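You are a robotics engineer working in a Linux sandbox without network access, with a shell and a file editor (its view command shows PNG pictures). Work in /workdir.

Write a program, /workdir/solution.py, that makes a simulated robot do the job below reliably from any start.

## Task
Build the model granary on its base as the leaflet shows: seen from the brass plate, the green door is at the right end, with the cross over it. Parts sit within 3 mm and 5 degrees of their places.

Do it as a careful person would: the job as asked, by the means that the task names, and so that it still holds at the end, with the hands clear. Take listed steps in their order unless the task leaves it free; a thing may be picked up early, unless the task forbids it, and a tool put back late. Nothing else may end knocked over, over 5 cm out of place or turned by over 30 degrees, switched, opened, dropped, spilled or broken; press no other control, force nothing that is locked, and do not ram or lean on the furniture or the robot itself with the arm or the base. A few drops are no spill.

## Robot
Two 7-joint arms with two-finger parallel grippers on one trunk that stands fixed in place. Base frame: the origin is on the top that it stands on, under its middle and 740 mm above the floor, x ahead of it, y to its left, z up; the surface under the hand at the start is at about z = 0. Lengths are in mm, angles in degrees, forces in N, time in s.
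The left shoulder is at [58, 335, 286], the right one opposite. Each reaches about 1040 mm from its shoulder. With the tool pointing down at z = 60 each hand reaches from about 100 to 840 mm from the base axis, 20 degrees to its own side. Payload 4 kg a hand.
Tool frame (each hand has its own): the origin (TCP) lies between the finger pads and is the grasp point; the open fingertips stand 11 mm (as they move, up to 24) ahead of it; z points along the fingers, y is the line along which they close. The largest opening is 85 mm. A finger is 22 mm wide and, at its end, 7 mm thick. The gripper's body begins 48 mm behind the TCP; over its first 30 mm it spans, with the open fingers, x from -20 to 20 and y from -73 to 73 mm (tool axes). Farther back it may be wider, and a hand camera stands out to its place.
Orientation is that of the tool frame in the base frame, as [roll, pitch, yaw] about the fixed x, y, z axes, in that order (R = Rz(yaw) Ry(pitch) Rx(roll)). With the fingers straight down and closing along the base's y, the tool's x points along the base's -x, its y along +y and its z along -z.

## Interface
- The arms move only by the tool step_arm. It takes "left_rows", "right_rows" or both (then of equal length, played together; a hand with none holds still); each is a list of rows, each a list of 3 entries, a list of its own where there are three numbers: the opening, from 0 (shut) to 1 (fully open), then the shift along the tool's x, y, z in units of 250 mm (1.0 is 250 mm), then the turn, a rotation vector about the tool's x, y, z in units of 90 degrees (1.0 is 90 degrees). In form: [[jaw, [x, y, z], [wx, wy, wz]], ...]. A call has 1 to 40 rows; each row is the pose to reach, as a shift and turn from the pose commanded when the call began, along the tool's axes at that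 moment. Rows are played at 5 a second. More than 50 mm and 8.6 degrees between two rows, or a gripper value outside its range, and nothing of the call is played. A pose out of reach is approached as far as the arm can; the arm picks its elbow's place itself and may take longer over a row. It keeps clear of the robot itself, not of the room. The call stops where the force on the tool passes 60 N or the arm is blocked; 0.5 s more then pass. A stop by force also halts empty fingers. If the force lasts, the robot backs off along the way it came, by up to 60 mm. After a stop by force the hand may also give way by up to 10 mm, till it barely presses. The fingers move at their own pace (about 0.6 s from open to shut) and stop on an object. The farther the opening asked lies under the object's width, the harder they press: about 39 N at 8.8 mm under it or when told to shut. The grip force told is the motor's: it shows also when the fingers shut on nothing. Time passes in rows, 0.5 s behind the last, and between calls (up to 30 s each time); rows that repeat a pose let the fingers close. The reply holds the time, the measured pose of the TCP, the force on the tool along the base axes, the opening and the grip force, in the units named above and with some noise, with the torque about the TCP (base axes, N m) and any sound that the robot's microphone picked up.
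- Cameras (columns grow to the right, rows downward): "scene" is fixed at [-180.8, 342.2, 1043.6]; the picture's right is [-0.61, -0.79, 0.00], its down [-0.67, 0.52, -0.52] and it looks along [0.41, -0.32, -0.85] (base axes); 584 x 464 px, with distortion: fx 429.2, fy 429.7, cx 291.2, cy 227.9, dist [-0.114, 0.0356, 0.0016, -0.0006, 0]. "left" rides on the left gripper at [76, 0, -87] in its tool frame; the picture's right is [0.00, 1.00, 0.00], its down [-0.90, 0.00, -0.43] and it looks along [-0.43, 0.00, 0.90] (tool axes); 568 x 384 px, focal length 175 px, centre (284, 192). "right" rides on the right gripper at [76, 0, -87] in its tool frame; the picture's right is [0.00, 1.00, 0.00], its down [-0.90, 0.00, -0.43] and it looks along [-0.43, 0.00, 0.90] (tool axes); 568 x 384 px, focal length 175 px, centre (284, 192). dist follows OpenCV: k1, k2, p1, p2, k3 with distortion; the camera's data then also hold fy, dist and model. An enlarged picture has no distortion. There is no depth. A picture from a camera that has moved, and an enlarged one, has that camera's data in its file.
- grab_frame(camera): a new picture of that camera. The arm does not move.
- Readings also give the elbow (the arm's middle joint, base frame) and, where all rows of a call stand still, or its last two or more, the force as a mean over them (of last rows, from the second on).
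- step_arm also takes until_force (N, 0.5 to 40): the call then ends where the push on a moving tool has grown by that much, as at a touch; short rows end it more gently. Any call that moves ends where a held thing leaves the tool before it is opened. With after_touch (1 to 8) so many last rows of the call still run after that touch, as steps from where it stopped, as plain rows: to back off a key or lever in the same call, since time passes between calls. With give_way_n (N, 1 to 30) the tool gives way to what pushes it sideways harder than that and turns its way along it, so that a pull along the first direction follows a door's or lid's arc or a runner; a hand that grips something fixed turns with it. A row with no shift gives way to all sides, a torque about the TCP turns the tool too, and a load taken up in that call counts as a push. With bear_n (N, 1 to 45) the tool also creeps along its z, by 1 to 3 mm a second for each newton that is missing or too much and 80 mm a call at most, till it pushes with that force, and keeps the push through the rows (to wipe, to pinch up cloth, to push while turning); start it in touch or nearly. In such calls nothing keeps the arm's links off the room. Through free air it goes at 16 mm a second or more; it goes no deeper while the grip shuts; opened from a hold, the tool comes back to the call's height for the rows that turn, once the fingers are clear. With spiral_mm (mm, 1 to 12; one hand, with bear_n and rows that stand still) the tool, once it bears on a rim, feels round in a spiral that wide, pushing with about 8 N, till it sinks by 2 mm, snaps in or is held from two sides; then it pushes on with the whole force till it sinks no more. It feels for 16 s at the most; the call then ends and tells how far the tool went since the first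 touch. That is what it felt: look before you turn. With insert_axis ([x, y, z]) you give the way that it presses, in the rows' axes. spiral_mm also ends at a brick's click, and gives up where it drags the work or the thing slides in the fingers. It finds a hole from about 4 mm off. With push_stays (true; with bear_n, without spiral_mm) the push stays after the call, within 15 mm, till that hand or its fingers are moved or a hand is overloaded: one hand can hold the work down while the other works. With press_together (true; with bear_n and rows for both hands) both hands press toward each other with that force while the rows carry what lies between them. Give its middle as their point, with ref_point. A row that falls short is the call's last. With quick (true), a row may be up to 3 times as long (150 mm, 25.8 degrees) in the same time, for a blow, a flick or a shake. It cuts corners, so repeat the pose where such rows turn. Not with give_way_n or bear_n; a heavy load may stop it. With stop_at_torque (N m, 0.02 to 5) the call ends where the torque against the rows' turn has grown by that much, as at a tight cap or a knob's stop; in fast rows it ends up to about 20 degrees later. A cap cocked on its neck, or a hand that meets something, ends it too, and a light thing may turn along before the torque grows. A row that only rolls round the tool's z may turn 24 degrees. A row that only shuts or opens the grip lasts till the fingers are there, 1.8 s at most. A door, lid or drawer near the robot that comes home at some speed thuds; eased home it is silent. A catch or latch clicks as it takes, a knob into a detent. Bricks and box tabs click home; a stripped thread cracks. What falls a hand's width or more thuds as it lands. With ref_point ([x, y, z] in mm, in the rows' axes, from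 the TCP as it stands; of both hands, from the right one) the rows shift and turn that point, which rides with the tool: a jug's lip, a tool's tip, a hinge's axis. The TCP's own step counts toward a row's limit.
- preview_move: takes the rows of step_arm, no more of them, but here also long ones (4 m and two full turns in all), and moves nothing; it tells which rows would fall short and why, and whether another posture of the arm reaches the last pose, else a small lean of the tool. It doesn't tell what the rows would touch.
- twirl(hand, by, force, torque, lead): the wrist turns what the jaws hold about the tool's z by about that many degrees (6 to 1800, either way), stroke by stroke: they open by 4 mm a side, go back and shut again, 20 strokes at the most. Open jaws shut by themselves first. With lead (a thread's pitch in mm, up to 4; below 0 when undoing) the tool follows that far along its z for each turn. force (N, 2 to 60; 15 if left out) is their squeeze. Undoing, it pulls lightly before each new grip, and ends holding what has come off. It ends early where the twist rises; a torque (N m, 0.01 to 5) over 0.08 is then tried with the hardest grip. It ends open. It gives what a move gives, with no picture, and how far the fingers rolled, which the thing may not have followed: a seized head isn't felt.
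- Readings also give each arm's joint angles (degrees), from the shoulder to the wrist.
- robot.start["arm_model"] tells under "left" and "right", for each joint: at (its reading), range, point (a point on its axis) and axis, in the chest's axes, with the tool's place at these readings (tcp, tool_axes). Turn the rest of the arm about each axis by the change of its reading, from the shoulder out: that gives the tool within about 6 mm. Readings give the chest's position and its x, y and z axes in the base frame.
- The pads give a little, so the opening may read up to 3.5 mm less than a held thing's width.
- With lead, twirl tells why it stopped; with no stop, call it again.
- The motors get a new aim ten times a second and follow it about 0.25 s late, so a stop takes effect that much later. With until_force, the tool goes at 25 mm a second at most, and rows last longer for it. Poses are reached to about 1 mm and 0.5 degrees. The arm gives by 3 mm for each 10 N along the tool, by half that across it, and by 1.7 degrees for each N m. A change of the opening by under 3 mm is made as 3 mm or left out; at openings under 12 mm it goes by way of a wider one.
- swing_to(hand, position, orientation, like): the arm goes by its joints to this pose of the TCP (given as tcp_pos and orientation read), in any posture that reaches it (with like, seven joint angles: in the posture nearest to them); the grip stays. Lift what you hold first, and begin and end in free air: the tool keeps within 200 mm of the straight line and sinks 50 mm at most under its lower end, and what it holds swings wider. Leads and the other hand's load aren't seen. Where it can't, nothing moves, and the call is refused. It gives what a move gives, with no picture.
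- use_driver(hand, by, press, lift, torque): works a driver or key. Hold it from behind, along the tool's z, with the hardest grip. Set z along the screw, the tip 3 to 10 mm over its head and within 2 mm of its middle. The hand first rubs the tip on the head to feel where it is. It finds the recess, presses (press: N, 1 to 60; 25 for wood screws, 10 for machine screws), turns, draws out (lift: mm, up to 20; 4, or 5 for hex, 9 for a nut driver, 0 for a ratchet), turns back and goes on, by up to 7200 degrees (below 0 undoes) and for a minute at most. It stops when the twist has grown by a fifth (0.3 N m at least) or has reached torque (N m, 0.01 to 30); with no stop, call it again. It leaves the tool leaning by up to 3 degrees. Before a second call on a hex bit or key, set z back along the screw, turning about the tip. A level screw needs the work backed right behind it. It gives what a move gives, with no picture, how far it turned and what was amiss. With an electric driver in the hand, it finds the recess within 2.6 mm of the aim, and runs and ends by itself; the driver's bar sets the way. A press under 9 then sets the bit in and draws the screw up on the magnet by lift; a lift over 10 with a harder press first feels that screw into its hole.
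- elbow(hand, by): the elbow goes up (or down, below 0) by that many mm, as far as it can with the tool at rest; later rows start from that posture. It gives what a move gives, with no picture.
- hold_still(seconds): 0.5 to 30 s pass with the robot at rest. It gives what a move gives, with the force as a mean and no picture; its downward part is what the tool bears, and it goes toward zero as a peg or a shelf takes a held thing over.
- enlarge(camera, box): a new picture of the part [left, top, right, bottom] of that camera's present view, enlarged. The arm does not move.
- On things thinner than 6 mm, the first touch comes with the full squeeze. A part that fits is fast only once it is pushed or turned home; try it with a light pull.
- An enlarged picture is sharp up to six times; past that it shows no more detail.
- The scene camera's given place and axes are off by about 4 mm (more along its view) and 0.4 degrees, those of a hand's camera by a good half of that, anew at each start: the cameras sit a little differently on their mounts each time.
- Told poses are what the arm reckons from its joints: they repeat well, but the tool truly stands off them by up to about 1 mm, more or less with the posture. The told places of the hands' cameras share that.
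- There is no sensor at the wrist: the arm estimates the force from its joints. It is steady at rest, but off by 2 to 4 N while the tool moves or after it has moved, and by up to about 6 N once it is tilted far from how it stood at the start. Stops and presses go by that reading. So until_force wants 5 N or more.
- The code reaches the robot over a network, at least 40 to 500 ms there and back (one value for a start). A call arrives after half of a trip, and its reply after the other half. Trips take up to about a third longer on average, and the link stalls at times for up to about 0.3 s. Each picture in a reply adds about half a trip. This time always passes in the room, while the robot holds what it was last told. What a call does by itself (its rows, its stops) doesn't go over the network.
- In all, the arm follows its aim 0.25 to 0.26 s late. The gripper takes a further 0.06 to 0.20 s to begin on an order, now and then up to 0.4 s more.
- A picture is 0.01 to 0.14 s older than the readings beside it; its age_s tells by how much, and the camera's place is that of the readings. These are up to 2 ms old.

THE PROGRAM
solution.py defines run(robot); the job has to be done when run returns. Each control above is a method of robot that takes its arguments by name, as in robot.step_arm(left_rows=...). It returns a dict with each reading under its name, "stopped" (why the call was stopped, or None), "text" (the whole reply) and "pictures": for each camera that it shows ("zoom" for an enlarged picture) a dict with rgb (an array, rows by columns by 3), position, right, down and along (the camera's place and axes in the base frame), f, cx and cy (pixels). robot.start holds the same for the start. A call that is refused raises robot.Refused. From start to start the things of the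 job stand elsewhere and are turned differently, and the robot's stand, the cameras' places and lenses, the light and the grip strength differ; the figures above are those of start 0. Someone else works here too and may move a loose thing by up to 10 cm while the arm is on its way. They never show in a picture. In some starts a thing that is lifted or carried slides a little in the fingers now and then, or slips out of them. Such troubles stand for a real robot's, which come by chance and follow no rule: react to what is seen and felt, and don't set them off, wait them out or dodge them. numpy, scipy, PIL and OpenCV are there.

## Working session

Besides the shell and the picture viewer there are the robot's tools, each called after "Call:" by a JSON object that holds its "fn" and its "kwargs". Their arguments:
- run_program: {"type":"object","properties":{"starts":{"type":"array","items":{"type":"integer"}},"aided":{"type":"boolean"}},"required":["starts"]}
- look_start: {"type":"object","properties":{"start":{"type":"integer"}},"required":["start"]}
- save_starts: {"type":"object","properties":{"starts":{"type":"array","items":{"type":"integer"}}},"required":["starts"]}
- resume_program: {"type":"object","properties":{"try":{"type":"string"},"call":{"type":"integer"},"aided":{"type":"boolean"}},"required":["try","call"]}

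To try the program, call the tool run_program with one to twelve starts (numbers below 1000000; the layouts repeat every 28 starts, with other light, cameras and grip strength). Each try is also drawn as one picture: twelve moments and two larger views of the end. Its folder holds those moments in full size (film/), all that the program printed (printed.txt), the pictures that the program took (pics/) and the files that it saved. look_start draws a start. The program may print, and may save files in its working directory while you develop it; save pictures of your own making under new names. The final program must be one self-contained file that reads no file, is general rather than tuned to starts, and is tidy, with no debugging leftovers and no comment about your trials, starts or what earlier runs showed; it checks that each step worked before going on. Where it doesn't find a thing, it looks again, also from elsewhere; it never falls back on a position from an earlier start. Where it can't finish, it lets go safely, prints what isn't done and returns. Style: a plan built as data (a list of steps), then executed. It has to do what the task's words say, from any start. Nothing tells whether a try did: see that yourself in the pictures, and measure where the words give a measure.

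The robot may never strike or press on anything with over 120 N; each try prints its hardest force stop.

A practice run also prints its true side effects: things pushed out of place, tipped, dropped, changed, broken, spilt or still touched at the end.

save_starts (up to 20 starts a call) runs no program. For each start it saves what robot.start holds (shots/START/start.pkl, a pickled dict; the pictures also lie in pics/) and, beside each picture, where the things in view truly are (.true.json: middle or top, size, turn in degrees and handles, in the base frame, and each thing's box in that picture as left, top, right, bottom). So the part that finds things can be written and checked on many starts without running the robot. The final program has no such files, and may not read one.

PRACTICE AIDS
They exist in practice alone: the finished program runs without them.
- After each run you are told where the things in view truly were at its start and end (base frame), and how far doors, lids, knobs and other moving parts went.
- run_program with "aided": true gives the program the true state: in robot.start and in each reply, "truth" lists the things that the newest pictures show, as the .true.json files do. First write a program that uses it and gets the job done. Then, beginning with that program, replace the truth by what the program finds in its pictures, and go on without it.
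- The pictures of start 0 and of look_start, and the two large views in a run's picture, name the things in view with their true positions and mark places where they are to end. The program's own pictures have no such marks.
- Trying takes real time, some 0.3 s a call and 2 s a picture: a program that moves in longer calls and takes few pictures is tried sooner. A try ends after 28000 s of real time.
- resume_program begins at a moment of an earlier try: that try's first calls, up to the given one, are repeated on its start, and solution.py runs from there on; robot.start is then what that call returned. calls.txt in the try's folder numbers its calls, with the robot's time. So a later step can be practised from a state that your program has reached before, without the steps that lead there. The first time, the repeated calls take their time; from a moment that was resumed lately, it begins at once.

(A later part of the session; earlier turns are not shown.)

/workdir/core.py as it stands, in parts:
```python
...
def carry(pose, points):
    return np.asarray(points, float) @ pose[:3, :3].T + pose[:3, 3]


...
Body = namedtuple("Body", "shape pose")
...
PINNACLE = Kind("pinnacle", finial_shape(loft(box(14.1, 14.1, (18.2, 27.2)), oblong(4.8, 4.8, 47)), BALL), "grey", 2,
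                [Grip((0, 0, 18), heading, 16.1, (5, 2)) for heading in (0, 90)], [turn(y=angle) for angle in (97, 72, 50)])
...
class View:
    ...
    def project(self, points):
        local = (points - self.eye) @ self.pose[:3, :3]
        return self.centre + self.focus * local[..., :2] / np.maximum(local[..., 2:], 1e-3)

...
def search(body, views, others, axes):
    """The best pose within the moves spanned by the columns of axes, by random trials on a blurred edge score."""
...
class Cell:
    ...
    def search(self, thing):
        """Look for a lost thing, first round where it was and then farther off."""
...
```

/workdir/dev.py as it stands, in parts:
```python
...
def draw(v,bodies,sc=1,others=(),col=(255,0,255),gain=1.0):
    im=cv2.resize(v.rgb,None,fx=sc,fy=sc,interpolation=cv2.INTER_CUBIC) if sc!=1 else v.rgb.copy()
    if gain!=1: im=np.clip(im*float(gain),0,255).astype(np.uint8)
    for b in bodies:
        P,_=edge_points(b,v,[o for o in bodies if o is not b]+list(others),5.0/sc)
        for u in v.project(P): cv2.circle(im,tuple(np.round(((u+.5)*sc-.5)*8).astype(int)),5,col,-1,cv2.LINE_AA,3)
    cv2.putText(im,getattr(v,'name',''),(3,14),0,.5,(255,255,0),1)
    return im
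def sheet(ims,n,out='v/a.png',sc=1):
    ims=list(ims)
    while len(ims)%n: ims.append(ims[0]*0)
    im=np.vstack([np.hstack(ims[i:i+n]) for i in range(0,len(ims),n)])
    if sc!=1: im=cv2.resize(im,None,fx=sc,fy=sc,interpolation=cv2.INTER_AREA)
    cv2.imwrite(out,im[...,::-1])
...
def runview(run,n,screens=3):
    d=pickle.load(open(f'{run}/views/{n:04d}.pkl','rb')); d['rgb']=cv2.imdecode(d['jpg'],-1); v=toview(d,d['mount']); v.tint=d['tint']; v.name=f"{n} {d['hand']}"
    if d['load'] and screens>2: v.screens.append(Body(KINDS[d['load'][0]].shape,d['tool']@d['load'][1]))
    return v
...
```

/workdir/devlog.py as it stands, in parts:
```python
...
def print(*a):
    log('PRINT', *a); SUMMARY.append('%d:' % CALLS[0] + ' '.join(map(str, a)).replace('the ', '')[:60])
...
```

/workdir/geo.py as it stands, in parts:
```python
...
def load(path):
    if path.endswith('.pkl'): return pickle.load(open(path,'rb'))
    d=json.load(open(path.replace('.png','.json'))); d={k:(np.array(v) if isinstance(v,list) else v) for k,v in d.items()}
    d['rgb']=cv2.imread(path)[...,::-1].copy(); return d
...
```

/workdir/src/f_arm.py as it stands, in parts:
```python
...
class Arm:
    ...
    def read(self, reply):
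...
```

View /workdir/v/a.png

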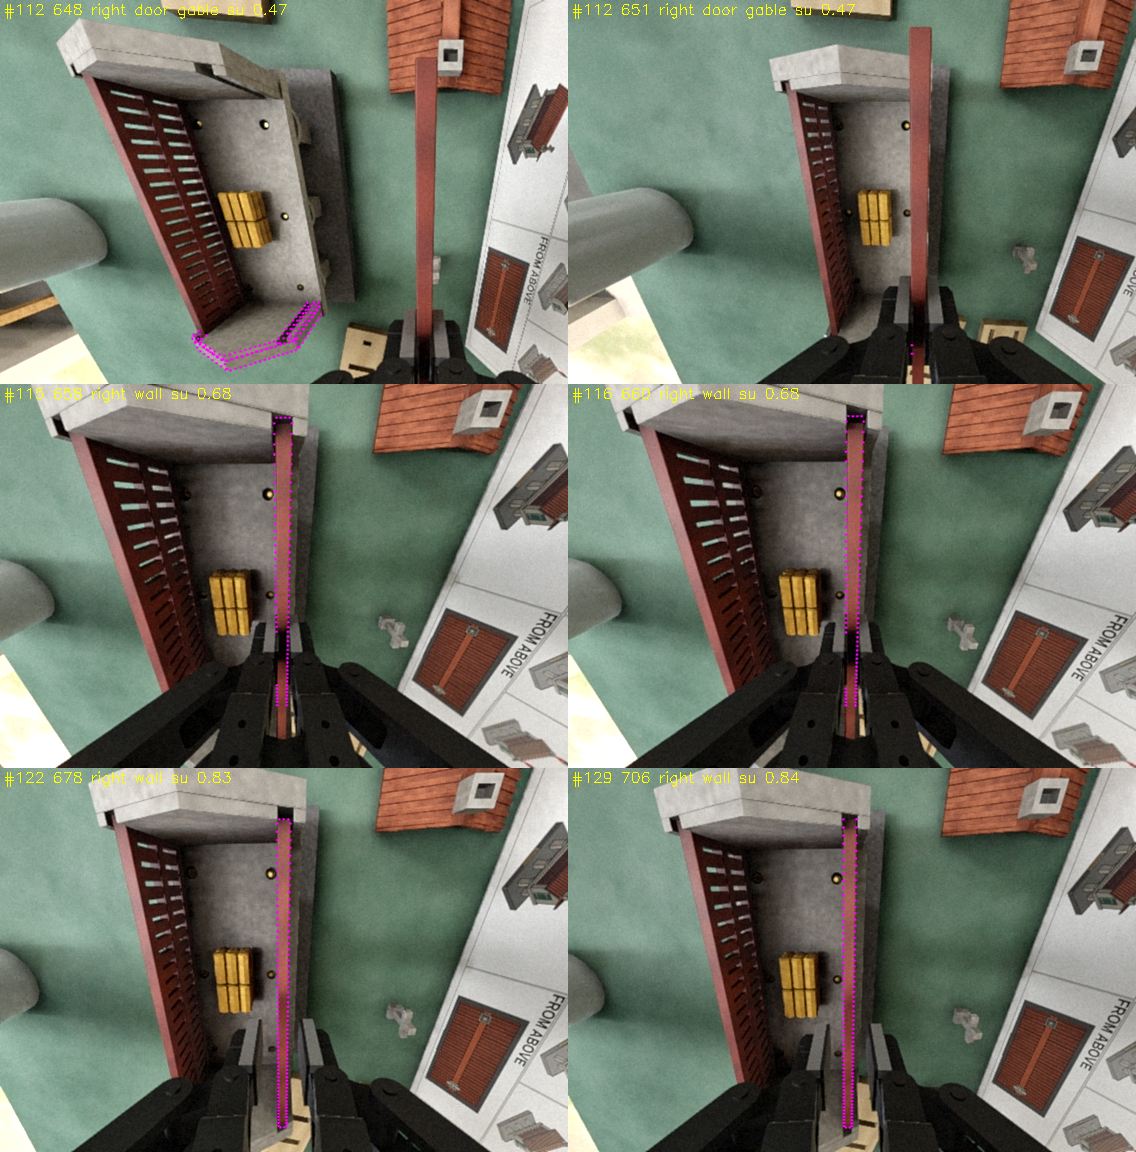

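```bash
cd /workdir; grep -h "preview\|PRINT\|SLIP\|found\|sound\| pick .*tilt [1-9]" runs/016_start{1,11,15,2,0}/log.txt | grep -v "STOP.*\[\]" | cut -c1-330 | head -80; grep -A12 "^#4[45][0-9] preview" runs/016_start0/replies.txt | head -30
```

```text
[139 196s]  pick pillar [449.36  34.92   0.  ] right cost 0.5 tilt 20 width 21.1
[169 228s]  pick pillar [  7.3  181.58   0.  ] right cost 2.2 tilt 20 width 21.1
[170 229s] PRINT pillar 4: the right arm finds no way to [  9. 229. 140.]
[170 229s]  pick pillar [  7.3  181.58   0.  ] left cost 2.5 tilt 20 width 21.1
[191 263s] PRINT pillar 4: the left arm finds no way to [ 213. -149.  112.]
[191 263s] PRINT pillar 4: the left arm finds no way to [ 290. -185.  112.]
[191 263s] PRINT pillar 4: the left arm finds no way to [ 244. -231.  112.]
[191 263s] PRINT GAVE UP pillar 4 is not in place
[72 97s]  pick pillar [ 114.8  -202.16    0.  ] right cost 1.0 tilt 30 width 21.1
[136 219s]  pick pillar [309.19  44.97   0.  ] right cost 0.2 tilt 10 width 20.9
[198 298s]  pick pillar [304.35 169.41   0.  ] right cost 1.5 tilt 10 width 20.9
[229 342s]  pick pillar [323.26 273.96   0.  ] right cost 4.8 tilt 10 width 21.0
[257 384s]  pick capstone [  19.37 -206.87    0.  ] left cost 5.4 tilt 10 width 41.9
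[264 402s] PRINT capstone 1: the left arm finds no way to [  19. -207.   56.]
[264 402s]  pick capstone [  19.37 -206.87    0.  ] left cost 8.4 tilt 10 width 41.9
[294 447s]  pick capstone [-26.14 -82.56   0.  ] left cost 5.3 tilt 20 width 41.9
[295 449s] PRINT capstone 2: the left arm finds no way to [ -62. -118.   72.]
[295 449s]  pick capstone [-26.14 -82.56   0.  ] left cost 35.3 tilt 20 width 41.9
[296 466s] PRINT capstone 2: the left arm finds no way to [ -62. -118.   72.]
[296 466s]  pick capstone [-26.14 -82.56   0.  ] left cost 65.3 tilt 20 width 41.9
[297 483s] PRINT capstone 2: the left arm finds no way to [ -62. -118.   72.]
[297 483s]  pick capstone [-26.14 -82.56   0.  ] left cost 95.3 tilt 20 width 41.9
[298 500s] PRINT capstone 2: the left arm finds no way to [ -62. -118.   72.]
[298 500s] PRINT GAVE UP capstone 2 is not in place
[91 164s]    SLIP pillar at [238.64  82.16  59.42] width 10.8
[91 164s] PRINT pillar 1: the pillar slipped out of the fingers
[108 188s]  found pillar [231.02  72.94   0.  ] up [0. 0. 1.] lost []
[171 284s]    preview right hand would fall short: row 1, 2 (row 1: joint 1 at its end (1 is at the shoulder); short by 6.0 mm and 0.0 degrees; another posture of the arm reaches the last pose)
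[172 284s]    preview right hand would fall short: row 2, 3 (row 2: joint 1 at its end (1 is at the shoulder); short by 6.0 mm and 0.0 degrees; another posture of the arm reaches the last pose)
[173 284s]    preview right hand would fall short: row 3, 4 (row 3: joint 1 at its end (1 is at the shoulder); short by 7.0 mm and 0.0 degrees; another posture of the arm reaches the last pose)
[174 284s]    preview right hand would fall short: row 4, 5 (row 4: joint 1 at its end (1 is at the shoulder); short by 8.0 mm and 0.0 degrees; another posture of the arm reaches the last pose)
[175 284s]    preview right hand would fall short: row 3, 4, 5 (row 3: joint 1 at its end (1 is at the shoulder); short by 10.0 mm and 0.0 degrees; another posture of the arm reaches the last pose)
[175 284s] PRINT pillar 3: the right arm finds no way to [501. -32. 123.]
[237 384s]  pick pillar [149.27 364.85   0.  ] left cost 1.8 tilt 40 width 21.1
[301 484s]  pick capstone [ 79.71 226.28   0.  ] right cost 4.6 tilt 10 width 41.9
[306 498s] PRINT capstone 1: the right arm finds no way to [ 44. 191.  71.]
[306 498s]  pick capstone [ 79.71 226.28   0.  ] right cost 7.6 tilt 10 width 41.9
[311 512s] PRINT capstone 1: the right arm finds no way to [ 79. 227.  56.]
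[311 512s]  pick capstone [ 79.71 226.28   0.  ] right cost 10.6 tilt 10 width 41.9
[312 526s] PRINT capstone 1: the right arm finds no way to [115. 191.  71.]
[312 526s]  pick capstone [ 79.71 226.28   0.  ] right cost 17.4 tilt 20 width 41.9
[319 551s] PRINT capstone 1: the right arm finds no way to [ 80. 226.  57.]
[319 551s] PRINT GAVE UP capstone 1 is not in place
[72 74s]  pick pillar [240.03 283.06   0.  ] left cost 0.5 tilt 20 width 21.1
[89 126s]    SLIP pillar at [249.13 280.62  58.77] width 10.8
[89 126s] PRINT pillar 1: the pillar slipped out of the fingers
[108 144s]  found pillar [231.8  310.11  12.43] up [-0.84  0.54 -0.06] lost []
[166 223s]  pick pillar [210.1  158.41   0.  ] left cost 0.1 tilt 10 width 20.9
[255 326s] PRINT pillar 6: no pillar can be brought to its place
[255 326s] PRINT pillar 6: no pillar can be brought to its place
[255 326s] PRINT pillar 6: no pillar can be brought to its place
[255 326s] PRINT pillar 6: no pillar can be brought to its place
[255 326s] PRINT GAVE UP pillar 6 is not in place
[142 197s]  pick pillar [ 216.32 -261.31    0.  ] right cost 0.5 tilt 20 width 21.1
[172 224s]  pick pillar [ 159.37 -126.37    0.  ] right cost 0.1 tilt 10 width 20.9
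[233 288s]  pick pillar [488.16 283.63   0.  ] right cost 5.1 tilt 10 width 21.0
[309 377s]    SLIP capstone at [381.09   7.63 126.31] width 31.7
[309 377s] PRINT capstone 2: the capstone slipped out of the fingers
[325 389s]  found capstone [380.91  48.     0.  ] up [0. 0. 1.] lost []
[449 527s] PRINT capstone 6: the right arm finds no way to [193. 310.  55.]
[453 538s] PRINT capstone 6: the right arm finds no way to [193. 310.  55.]
[545 663s] PRINT door gable: the door gable sits askew
[545 663s]  pick door gable [ 387.69 -329.39   92.35] right cost 0.0 tilt 2 width 16.0
[661 810s] PRINT back wall: the wall does not go in
[678 846s] PRINT back wall: the wall sits askew
[678 846s]  pick wall [ 403.   -222.17   93.05] right cost 0.0 tilt 1 width 6.1
#447 preview_move {'right_rows': 14} every row is in reach
#448 step_arm {'right_rows': 27} time: 526.7
left_tcp_pos: [332.7, 428.9, 349.9]
left_orientation: [180.0, -0.1, 19.9]
left_ft_force: [-1.0, -1.5, -1.7]
left_ft_torque: [0.2, 0.09, -0.14]
left_gripper_width: 44.8
left_finger_force: 0.1
left_joint angles: [-7.2, -3.4, 12.2, 101.8, 0.7, 81.4, -0.7]
left_elbow: [36.0, 333.0, 706.0]
right_tcp_pos: [228.3, 274.1, 70.9]
right_orientation: [-179.7, -0.2, 90.4]
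right_ft_force: [-1.1, -0.5, 0.4]
--
#451 preview_move {'right_rows': 4} every row is in reach
#452 step_arm {'right_rows': 7} time: 538.0
left_tcp_pos: [332.7, 429.0, 349.9]
left_orientation: [180.0, -0.1, 19.9]
left_ft_force: [-1.0, -1.6, -1.5]
left_ft_torque: [0.19, 0.08, -0.15]
left_gripper_width: 44.8
left_finger_force: 0.1
left_joint angles: [-7.2, -3.4, 12.2, 101.8, 0.7, 81.4, -0.7]
left_elbow: [36.0, 333.0, 706.0]
right_tcp_pos: [242.2, 309.3, 70.0]
right_orientation: [-179.6, -0.1, 120.2]
right_ft_force: [0.4, -0.8, -0.3]
--
#455 preview_move {'right_rows': 12} every row is in reach
#456 step_arm {'right_rows': 16} time: 553.5
```

```bash
cd /workdir; python - <<'E'
import pickle,re
s=pickle.load(open('runs/016_start15/start.pkl','rb'))
for k,v in s['arm_model']['right'].items(): print(k,v)
def joints(run,lo,hi,hand):
    T=open(f'runs/{run}/replies.txt').read().split('\n#')
    for t in T:
        n=int(re.match(r'#?(\d+)',t).group(1))
        if lo<=n<=hi and 'joint angles' in t:
            g=lambda k: re.search(hand+'_'+k+r': (.*)',t).group(1)
            print(t.split('time')[0][:50],g('tcp_pos'),g('orientation'),g('joint angles'),g('elbow'))
joints('016_start15',150,182,'right')
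E
```

```text
at [54.76, 27.34, 4.42, 64.24, -2.14, 88.45, 129.16]
range [[-175.0, 175.0], [-126.0, 126.0], [-175.0, 175.0], [2.0, 145.0], [-175.0, 175.0], [-117.0, 117.0], [-175.0, 175.0]]
point [[60.0, -330.0, -128.3], [64.4, -333.1, 0.0], [125.3, -257.9, 186.9], [176.1, -174.9, 373.6], [302.9, -9.5, 367.9], [369.8, 72.6, 365.1], [369.5, 73.1, 197.6]]
axis [[0.0, 0.0, 1.0], [-0.8168, 0.577, 0.0], [-0.2649, -0.3751, -0.8883], [-0.7748, 0.6312, -0.0354], [-0.6321, -0.7744, 0.0263], [-0.7747, 0.6324, 0.0019], [0.001, -0.0018, 1.0]]
slides [False, False, False, False, False, False, False]
tcp [369.3, 73.3, 55.6]
tool_axes [[-1.0, 0.0011, 0.001], [0.0011, 1.0, 0.0018], [-0.001, 0.0018, -1.0]]
150 step_arm {'left_rows': 19}  [160.4, -602.5, 347.6] [179.9, 0.4, -70.2] [27.8, -26.1, 67.5, 103.0, 23.9, 88.2, -33.7] [-95.1, -422.0, 665.9]
151 step_arm {'left_rows': 4}  [160.4, -602.5, 347.6] [179.9, 0.3, -70.2] [27.8, -26.1, 67.5, 103.0, 23.9, 88.2, -33.7] [-95.1, -422.0, 665.9]
154 step_arm {'left_rows': 4}  [160.4, -602.5, 347.6] [179.9, 0.3, -70.2] [27.8, -26.1, 67.5, 103.0, 23.9, 88.2, -33.7] [-95.1, -422.0, 665.9]
157 step_arm {'left_rows': 3}  [160.4, -602.5, 347.6] [179.9, 0.4, -70.2] [27.8, -26.1, 67.5, 103.0, 23.9, 88.2, -33.7] [-95.1, -422.0, 665.9]
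158 step_arm {'left_rows': 11, 'until_force': 7.0} [160.4, -602.5, 347.6] [179.9, 0.3, -70.2] [27.8, -26.1, 67.5, 103.0, 23.9, 88.2, -33.7] [-95.1, -422.0, 665.9]
159 step_arm {'left_rows': 1, 'until_force': 7.0}  [160.4, -602.5, 347.6] [179.9, 0.3, -70.2] [27.8, -26.1, 67.5, 103.0, 23.9, 88.2, -33.7] [-95.1, -422.0, 665.9]
161 step_arm {'left_rows': 1}  [160.4, -602.5, 347.6] [179.9, 0.3, -70.2] [27.8, -26.1, 67.5, 103.0, 23.9, 88.2, -33.7] [-95.1, -422.0, 665.9]
162 step_arm {'left_rows': 6}  [160.4, -602.5, 347.6] [179.9, 0.3, -70.2] [27.8, -26.1, 67.5, 103.0, 23.9, 88.2, -33.7] [-95.1, -422.0, 665.9]
164 step_arm {'right_rows': 1}  [159.4, -602.6, 347.5] [179.9, 0.3, -70.2] [27.6, -26.2, 67.4, 103.0, 24.0, 88.3, -33.6] [-96.0, -422.1, 666.0]
166 step_arm {'left_rows': 25}  [159.5, -602.6, 347.5] [179.9, 0.3, -70.2] [27.6, -26.2, 67.4, 103.0, 24.0, 88.2, -33.6] [-95.0, -422.1, 666.1]
168 step_arm {'right_rows': 18}  [473.3, -407.3, 347.5] [-179.5, 0.2, 46.6] [119.7, -40.0, 87.2, 82.7, 40.0, 97.8, 19.4] [201.9, -555.1, 612.1]
169 step_arm {'right_rows': 19}  [502.5, -81.6, 136.5] [179.9, -0.5, 124.4] [169.2, -63.4, 98.0, 90.1, 62.9, 82.4, 48.9] [428.9, -388.0, 480.0]
176 step_arm {'left_rows': 1}  [502.6, -82.0, 136.9] [179.9, -0.5, 124.4] [169.1, -63.3, 98.0, 90.1, 62.8, 82.4, 48.9] [428.9, -388.0, 480.0]
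178 step_arm {'right_rows': 25}  [384.7, -520.6, 347.5] [-179.5, -0.1, 7.8] [89.8, -31.6, 86.8, 90.6, 31.0, 91.1, 4.9] [71.1, -544.9, 647.9]
179 step_arm {'right_rows': 12}  [158.7, -603.0, 347.5] [180.0, 0.3, -70.4] [23.6, -22.7, 68.2, 103.0, 21.0, 86.3, -29.0] [-80.0, -402.2, 675.9]
181 step_arm {'left_rows': 18}  [158.9, -603.0, 347.5] [179.8, 0.4, -70.2] [23.9, -22.6, 68.4, 103.0, 20.9, 86.4, -28.8] [-79.1, -402.1, 677.1]
182 step_arm {'left_rows': 22}  [159.0, -602.9, 347.5] [179.9, 0.4, -70.2] [23.9, -22.6, 68.4, 102.9, 20.9, 86.4, -28.8] [-79.1, -402.1, 677.1]
```

```bash
cd /workdir; awk '/STEP pinnacle/{f=1} f' runs/016_start3/log.txt | cut -c1-200 | grep -v "jaw\|home_in" | head -22; grep "placed" runs/016_start3/log.txt | cut -c1-150;  grep "pinnacle" runs/016_start0/log.txt | grep fit
```

```text
[653 787s] STEP pinnacle
[653 787s]  pick pinnacle [ 554.69 -207.87    0.  ] right cost 1.0 tilt 0 width 16.1
[660 796s]    fit#117 measure pinnacle moved [  0.41  -0.66  -0.18   0.     0.   -10.4 ] su 0.59 n 246
[664 801s]    descend short 0.0 err [ 0.6  -0.17  0.14 -0.09  0.18 -0.01] F [ 0.5 -0.2 -0.3]
[668 804s]    fit#118 measure_load pinnacle moved [0.11 0.04 0.03 0.74 0.54 0.18] su 0.82 n 166
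[674 811s]    fit#119 measure roof moved [-0.7   1.03  1.12 -0.    0.    0.13] su 0.61 n 465
[675 811s]    fit#120 measure_load pinnacle moved [-0.03 -0.09 -0.19 -0.   -0.02 -0.  ] su 0.78 n 165
[678 816s]    step_arm STOP stopped in row 8 (right hand): the force on the tool changed by as much as was asked; the commanded pose now l []
[678 816s]    descend short 8.8 err [-0.72  0.3   8.79  0.08 -0.09  0.33] F [-1.2 -0.7  1.1]
[679 816s]    fit#121 measure_load pinnacle moved [ 0.02 -0.05 -0.05 -0.01 -0.04 -0.04] su 0.80 n 166
[680 833s]    BEAR {'stopped': None, "right joints allow a turn about the tool's z of": [220.0, -230.0], 'the right tool went since the first touch': [0.6, -2.8, 0.1]}
[681 833s]    fit#122 measure_load pinnacle moved [-0.    0.01 -0.01 -0.02  0.04 -0.04] su 0.81 n 166
[682 834s] PRINT pinnacle: the pinnacle does not go in
[682 834s] STEP pinnacle
[688 838s]    fit#123 measure roof moved [-0.15 -0.15  0.27 -0.   -0.   -0.08] su 0.63 n 455
[689 838s]    fit#124 measure_load pinnacle moved [-0.    0.   -0.04  0.08 -0.02  0.04] su 0.77 n 167
[691 841s]    step_arm STOP stopped in row 8 (right hand): the force on the tool changed by as much as was asked; the commanded pose now l []
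[691 841s]    descend short 8.5 err [ 0.66  0.15  8.42  0.2  -0.24 -0.03] F [-0.5  0.1  0.9]
[692 841s]    fit#125 measure_load pinnacle moved [ 0.04  0.05 -0.05  0.15 -0.09 -0.02] su 0.84 n 166
[693 859s]    BEAR {'stopped': None, "right joints allow a turn about the tool's z of": [220.0, -220.0], 'the right tool went since the first touch': [0.7, 2.9, 0.2]}
[694 859s]    fit#126 measure_load pinnacle moved [ 0.03 -0.18 -0.42 -0.09 -0.22 -0.09] su 0.76 n 134
[695 860s] PRINT pinnacle: the pinnacle does not go in
[104 154s]  placed pillar 1 off [-0.23  0.17  1.51 -0.08  0.02  0.35] in base [-78.27 -29.01  12.91]
[134 188s]  placed pillar 2 off [-0.35 -0.55  0.02 -0.29  0.06  0.12] in base [-78.17  28.47  11.42]
[164 221s]  placed pillar 3 off [-0.08  0.3   1.42  0.04  0.19  0.11] in base [ -0.17 -28.83  12.82]
[197 256s]  placed pillar 4 off [-0.39  0.51  0.21  0.67 -0.24  0.67] in base [-0.52 29.47 11.61]
[229 289s]  placed pillar 5 off [-0.25  0.15  1.19 -0.15  0.15  0.1 ] in base [ 77.72 -29.03  12.59]
[260 324s]  placed pillar 6 off [-0.46 -0.32  0.09 -0.21  0.25  0.29] in base [77.66 28.66 11.49]
[287 350s]  placed capstone 1 off [ 0.06  0.28  1.67 -0.04  0.21 -0.33] in base [-78.01 -28.7   68.81]
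[316 381s]  placed capstone 2 off [-0.45  0.7   1.15 -0.47 -0.19 -0.12] in base [-79.28  29.42  69.56]
[348 415s]  placed capstone 3 off [-0.38  0.5   1.07 -0.17  0.51 -0.14] in base [ -0.14 -28.77  69.55]
[380 447s]  placed capstone 4 off [ 0.04 -0.49  1.03 -0.16 -0.13 -0.19] in base [ 0.41 27.36 69.3 ]
[410 480s]  placed capstone 5 off [ 0.06  0.2   1.17 -0.17  0.6  -0.2 ] in base [ 78.54 -28.6   69.57]
[441 516s]  placed capstone 6 off [ 0.41  0.01  1.62 -0.18  0.15 -0.29] in base [78.73 29.24 69.61]
[472 555s]  placed floor off [-0.35  0.77  1.04  0.07 -0.09  0.08] in base [-0.57  0.63 78.94]
[501 587s]  placed door gable off [ 0.03  0.42 -0.34 -0.1  -0.   -0.05] in base [103.96   1.23  90.95]
[528 616s]  placed plain gable off [ 0.07  0.03  0.8  -0.18 -0.1  -0.06] in base [-103.88    0.4    90.9 ]
[558 660s]  placed front wall off [ 1.23  0.64  0.34 -0.26 -0.54 -0.02] in base [  0.77 -35.4   90.68]
[589 705s]  placed back wall off [ 0.99  0.46  1.16 -0.03 -0.86  0.05] in base [ 0.83 40.87 91.9 ]
[624 752s]  placed roof off [ 0.06  0.2  -0.08 -0.19 -0.31 -0.05] in base [  0.12   2.18 149.92]
[653 787s]  placed cross off [-0.34  0.68  0.04  0.   -0.03 -0.13] in base [103.74   1.72 195.99]
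[768 939s]    fit#143 measure pinnacle moved [-0.68  0.11  0.12  0.    0.    0.23] su 0.63 n 242
[775 947s]    fit#144 measure_load pinnacle moved [-0.32 -0.57 -1.18 -0.29 -0.14 -0.09] su 0.57 n 133
[785 957s]    fit#146 measure_load pinnacle moved [-0.56 -0.01 -1.63  0.38 -1.02  0.05] su 0.72 n 136
[789 962s]    fit#147 measure_load pinnacle moved [-0.25 -0.11 -0.54  0.02 -0.28  0.  ] su 0.72 n 136
[792 965s]    fit#148 measure pinnacle moved [ 0.42 -0.03  0.12 -0.04  0.18  0.18] su 0.66 n 136
```

```bash
cd /workdir; python - <<'E'
from dev import *
ims=[]
for run,ids in (('runs/016_start3',(117,118,120)),('runs/016_start0',(143,144,146))):
    F=pickle.load(open(f'{run}/fits.pkl','rb'))
    for i in ids:
        f=F[i]
        for n,k in list(zip(f['views'],f['screens']))[:1]:
            v=runview(run,n,k); v.name=f"#{i} su {f['support']:.2f}"
            u=v.project(carry(f['pose'],[0,0,22])); 
            for b in ([],[Body(PINNACLE.shape,f['pose'])]):
                im=cv2.copyMakeBorder(draw(v,b,gain=1.3),150,150,150,150,0); x,y=u.astype(int); ims.append(cv2.resize(im[y:y+300,x+60:x+240],None,fx=1.2,fy=1.2))
sheet(ims,6)
E
```

```text
(no output)
```

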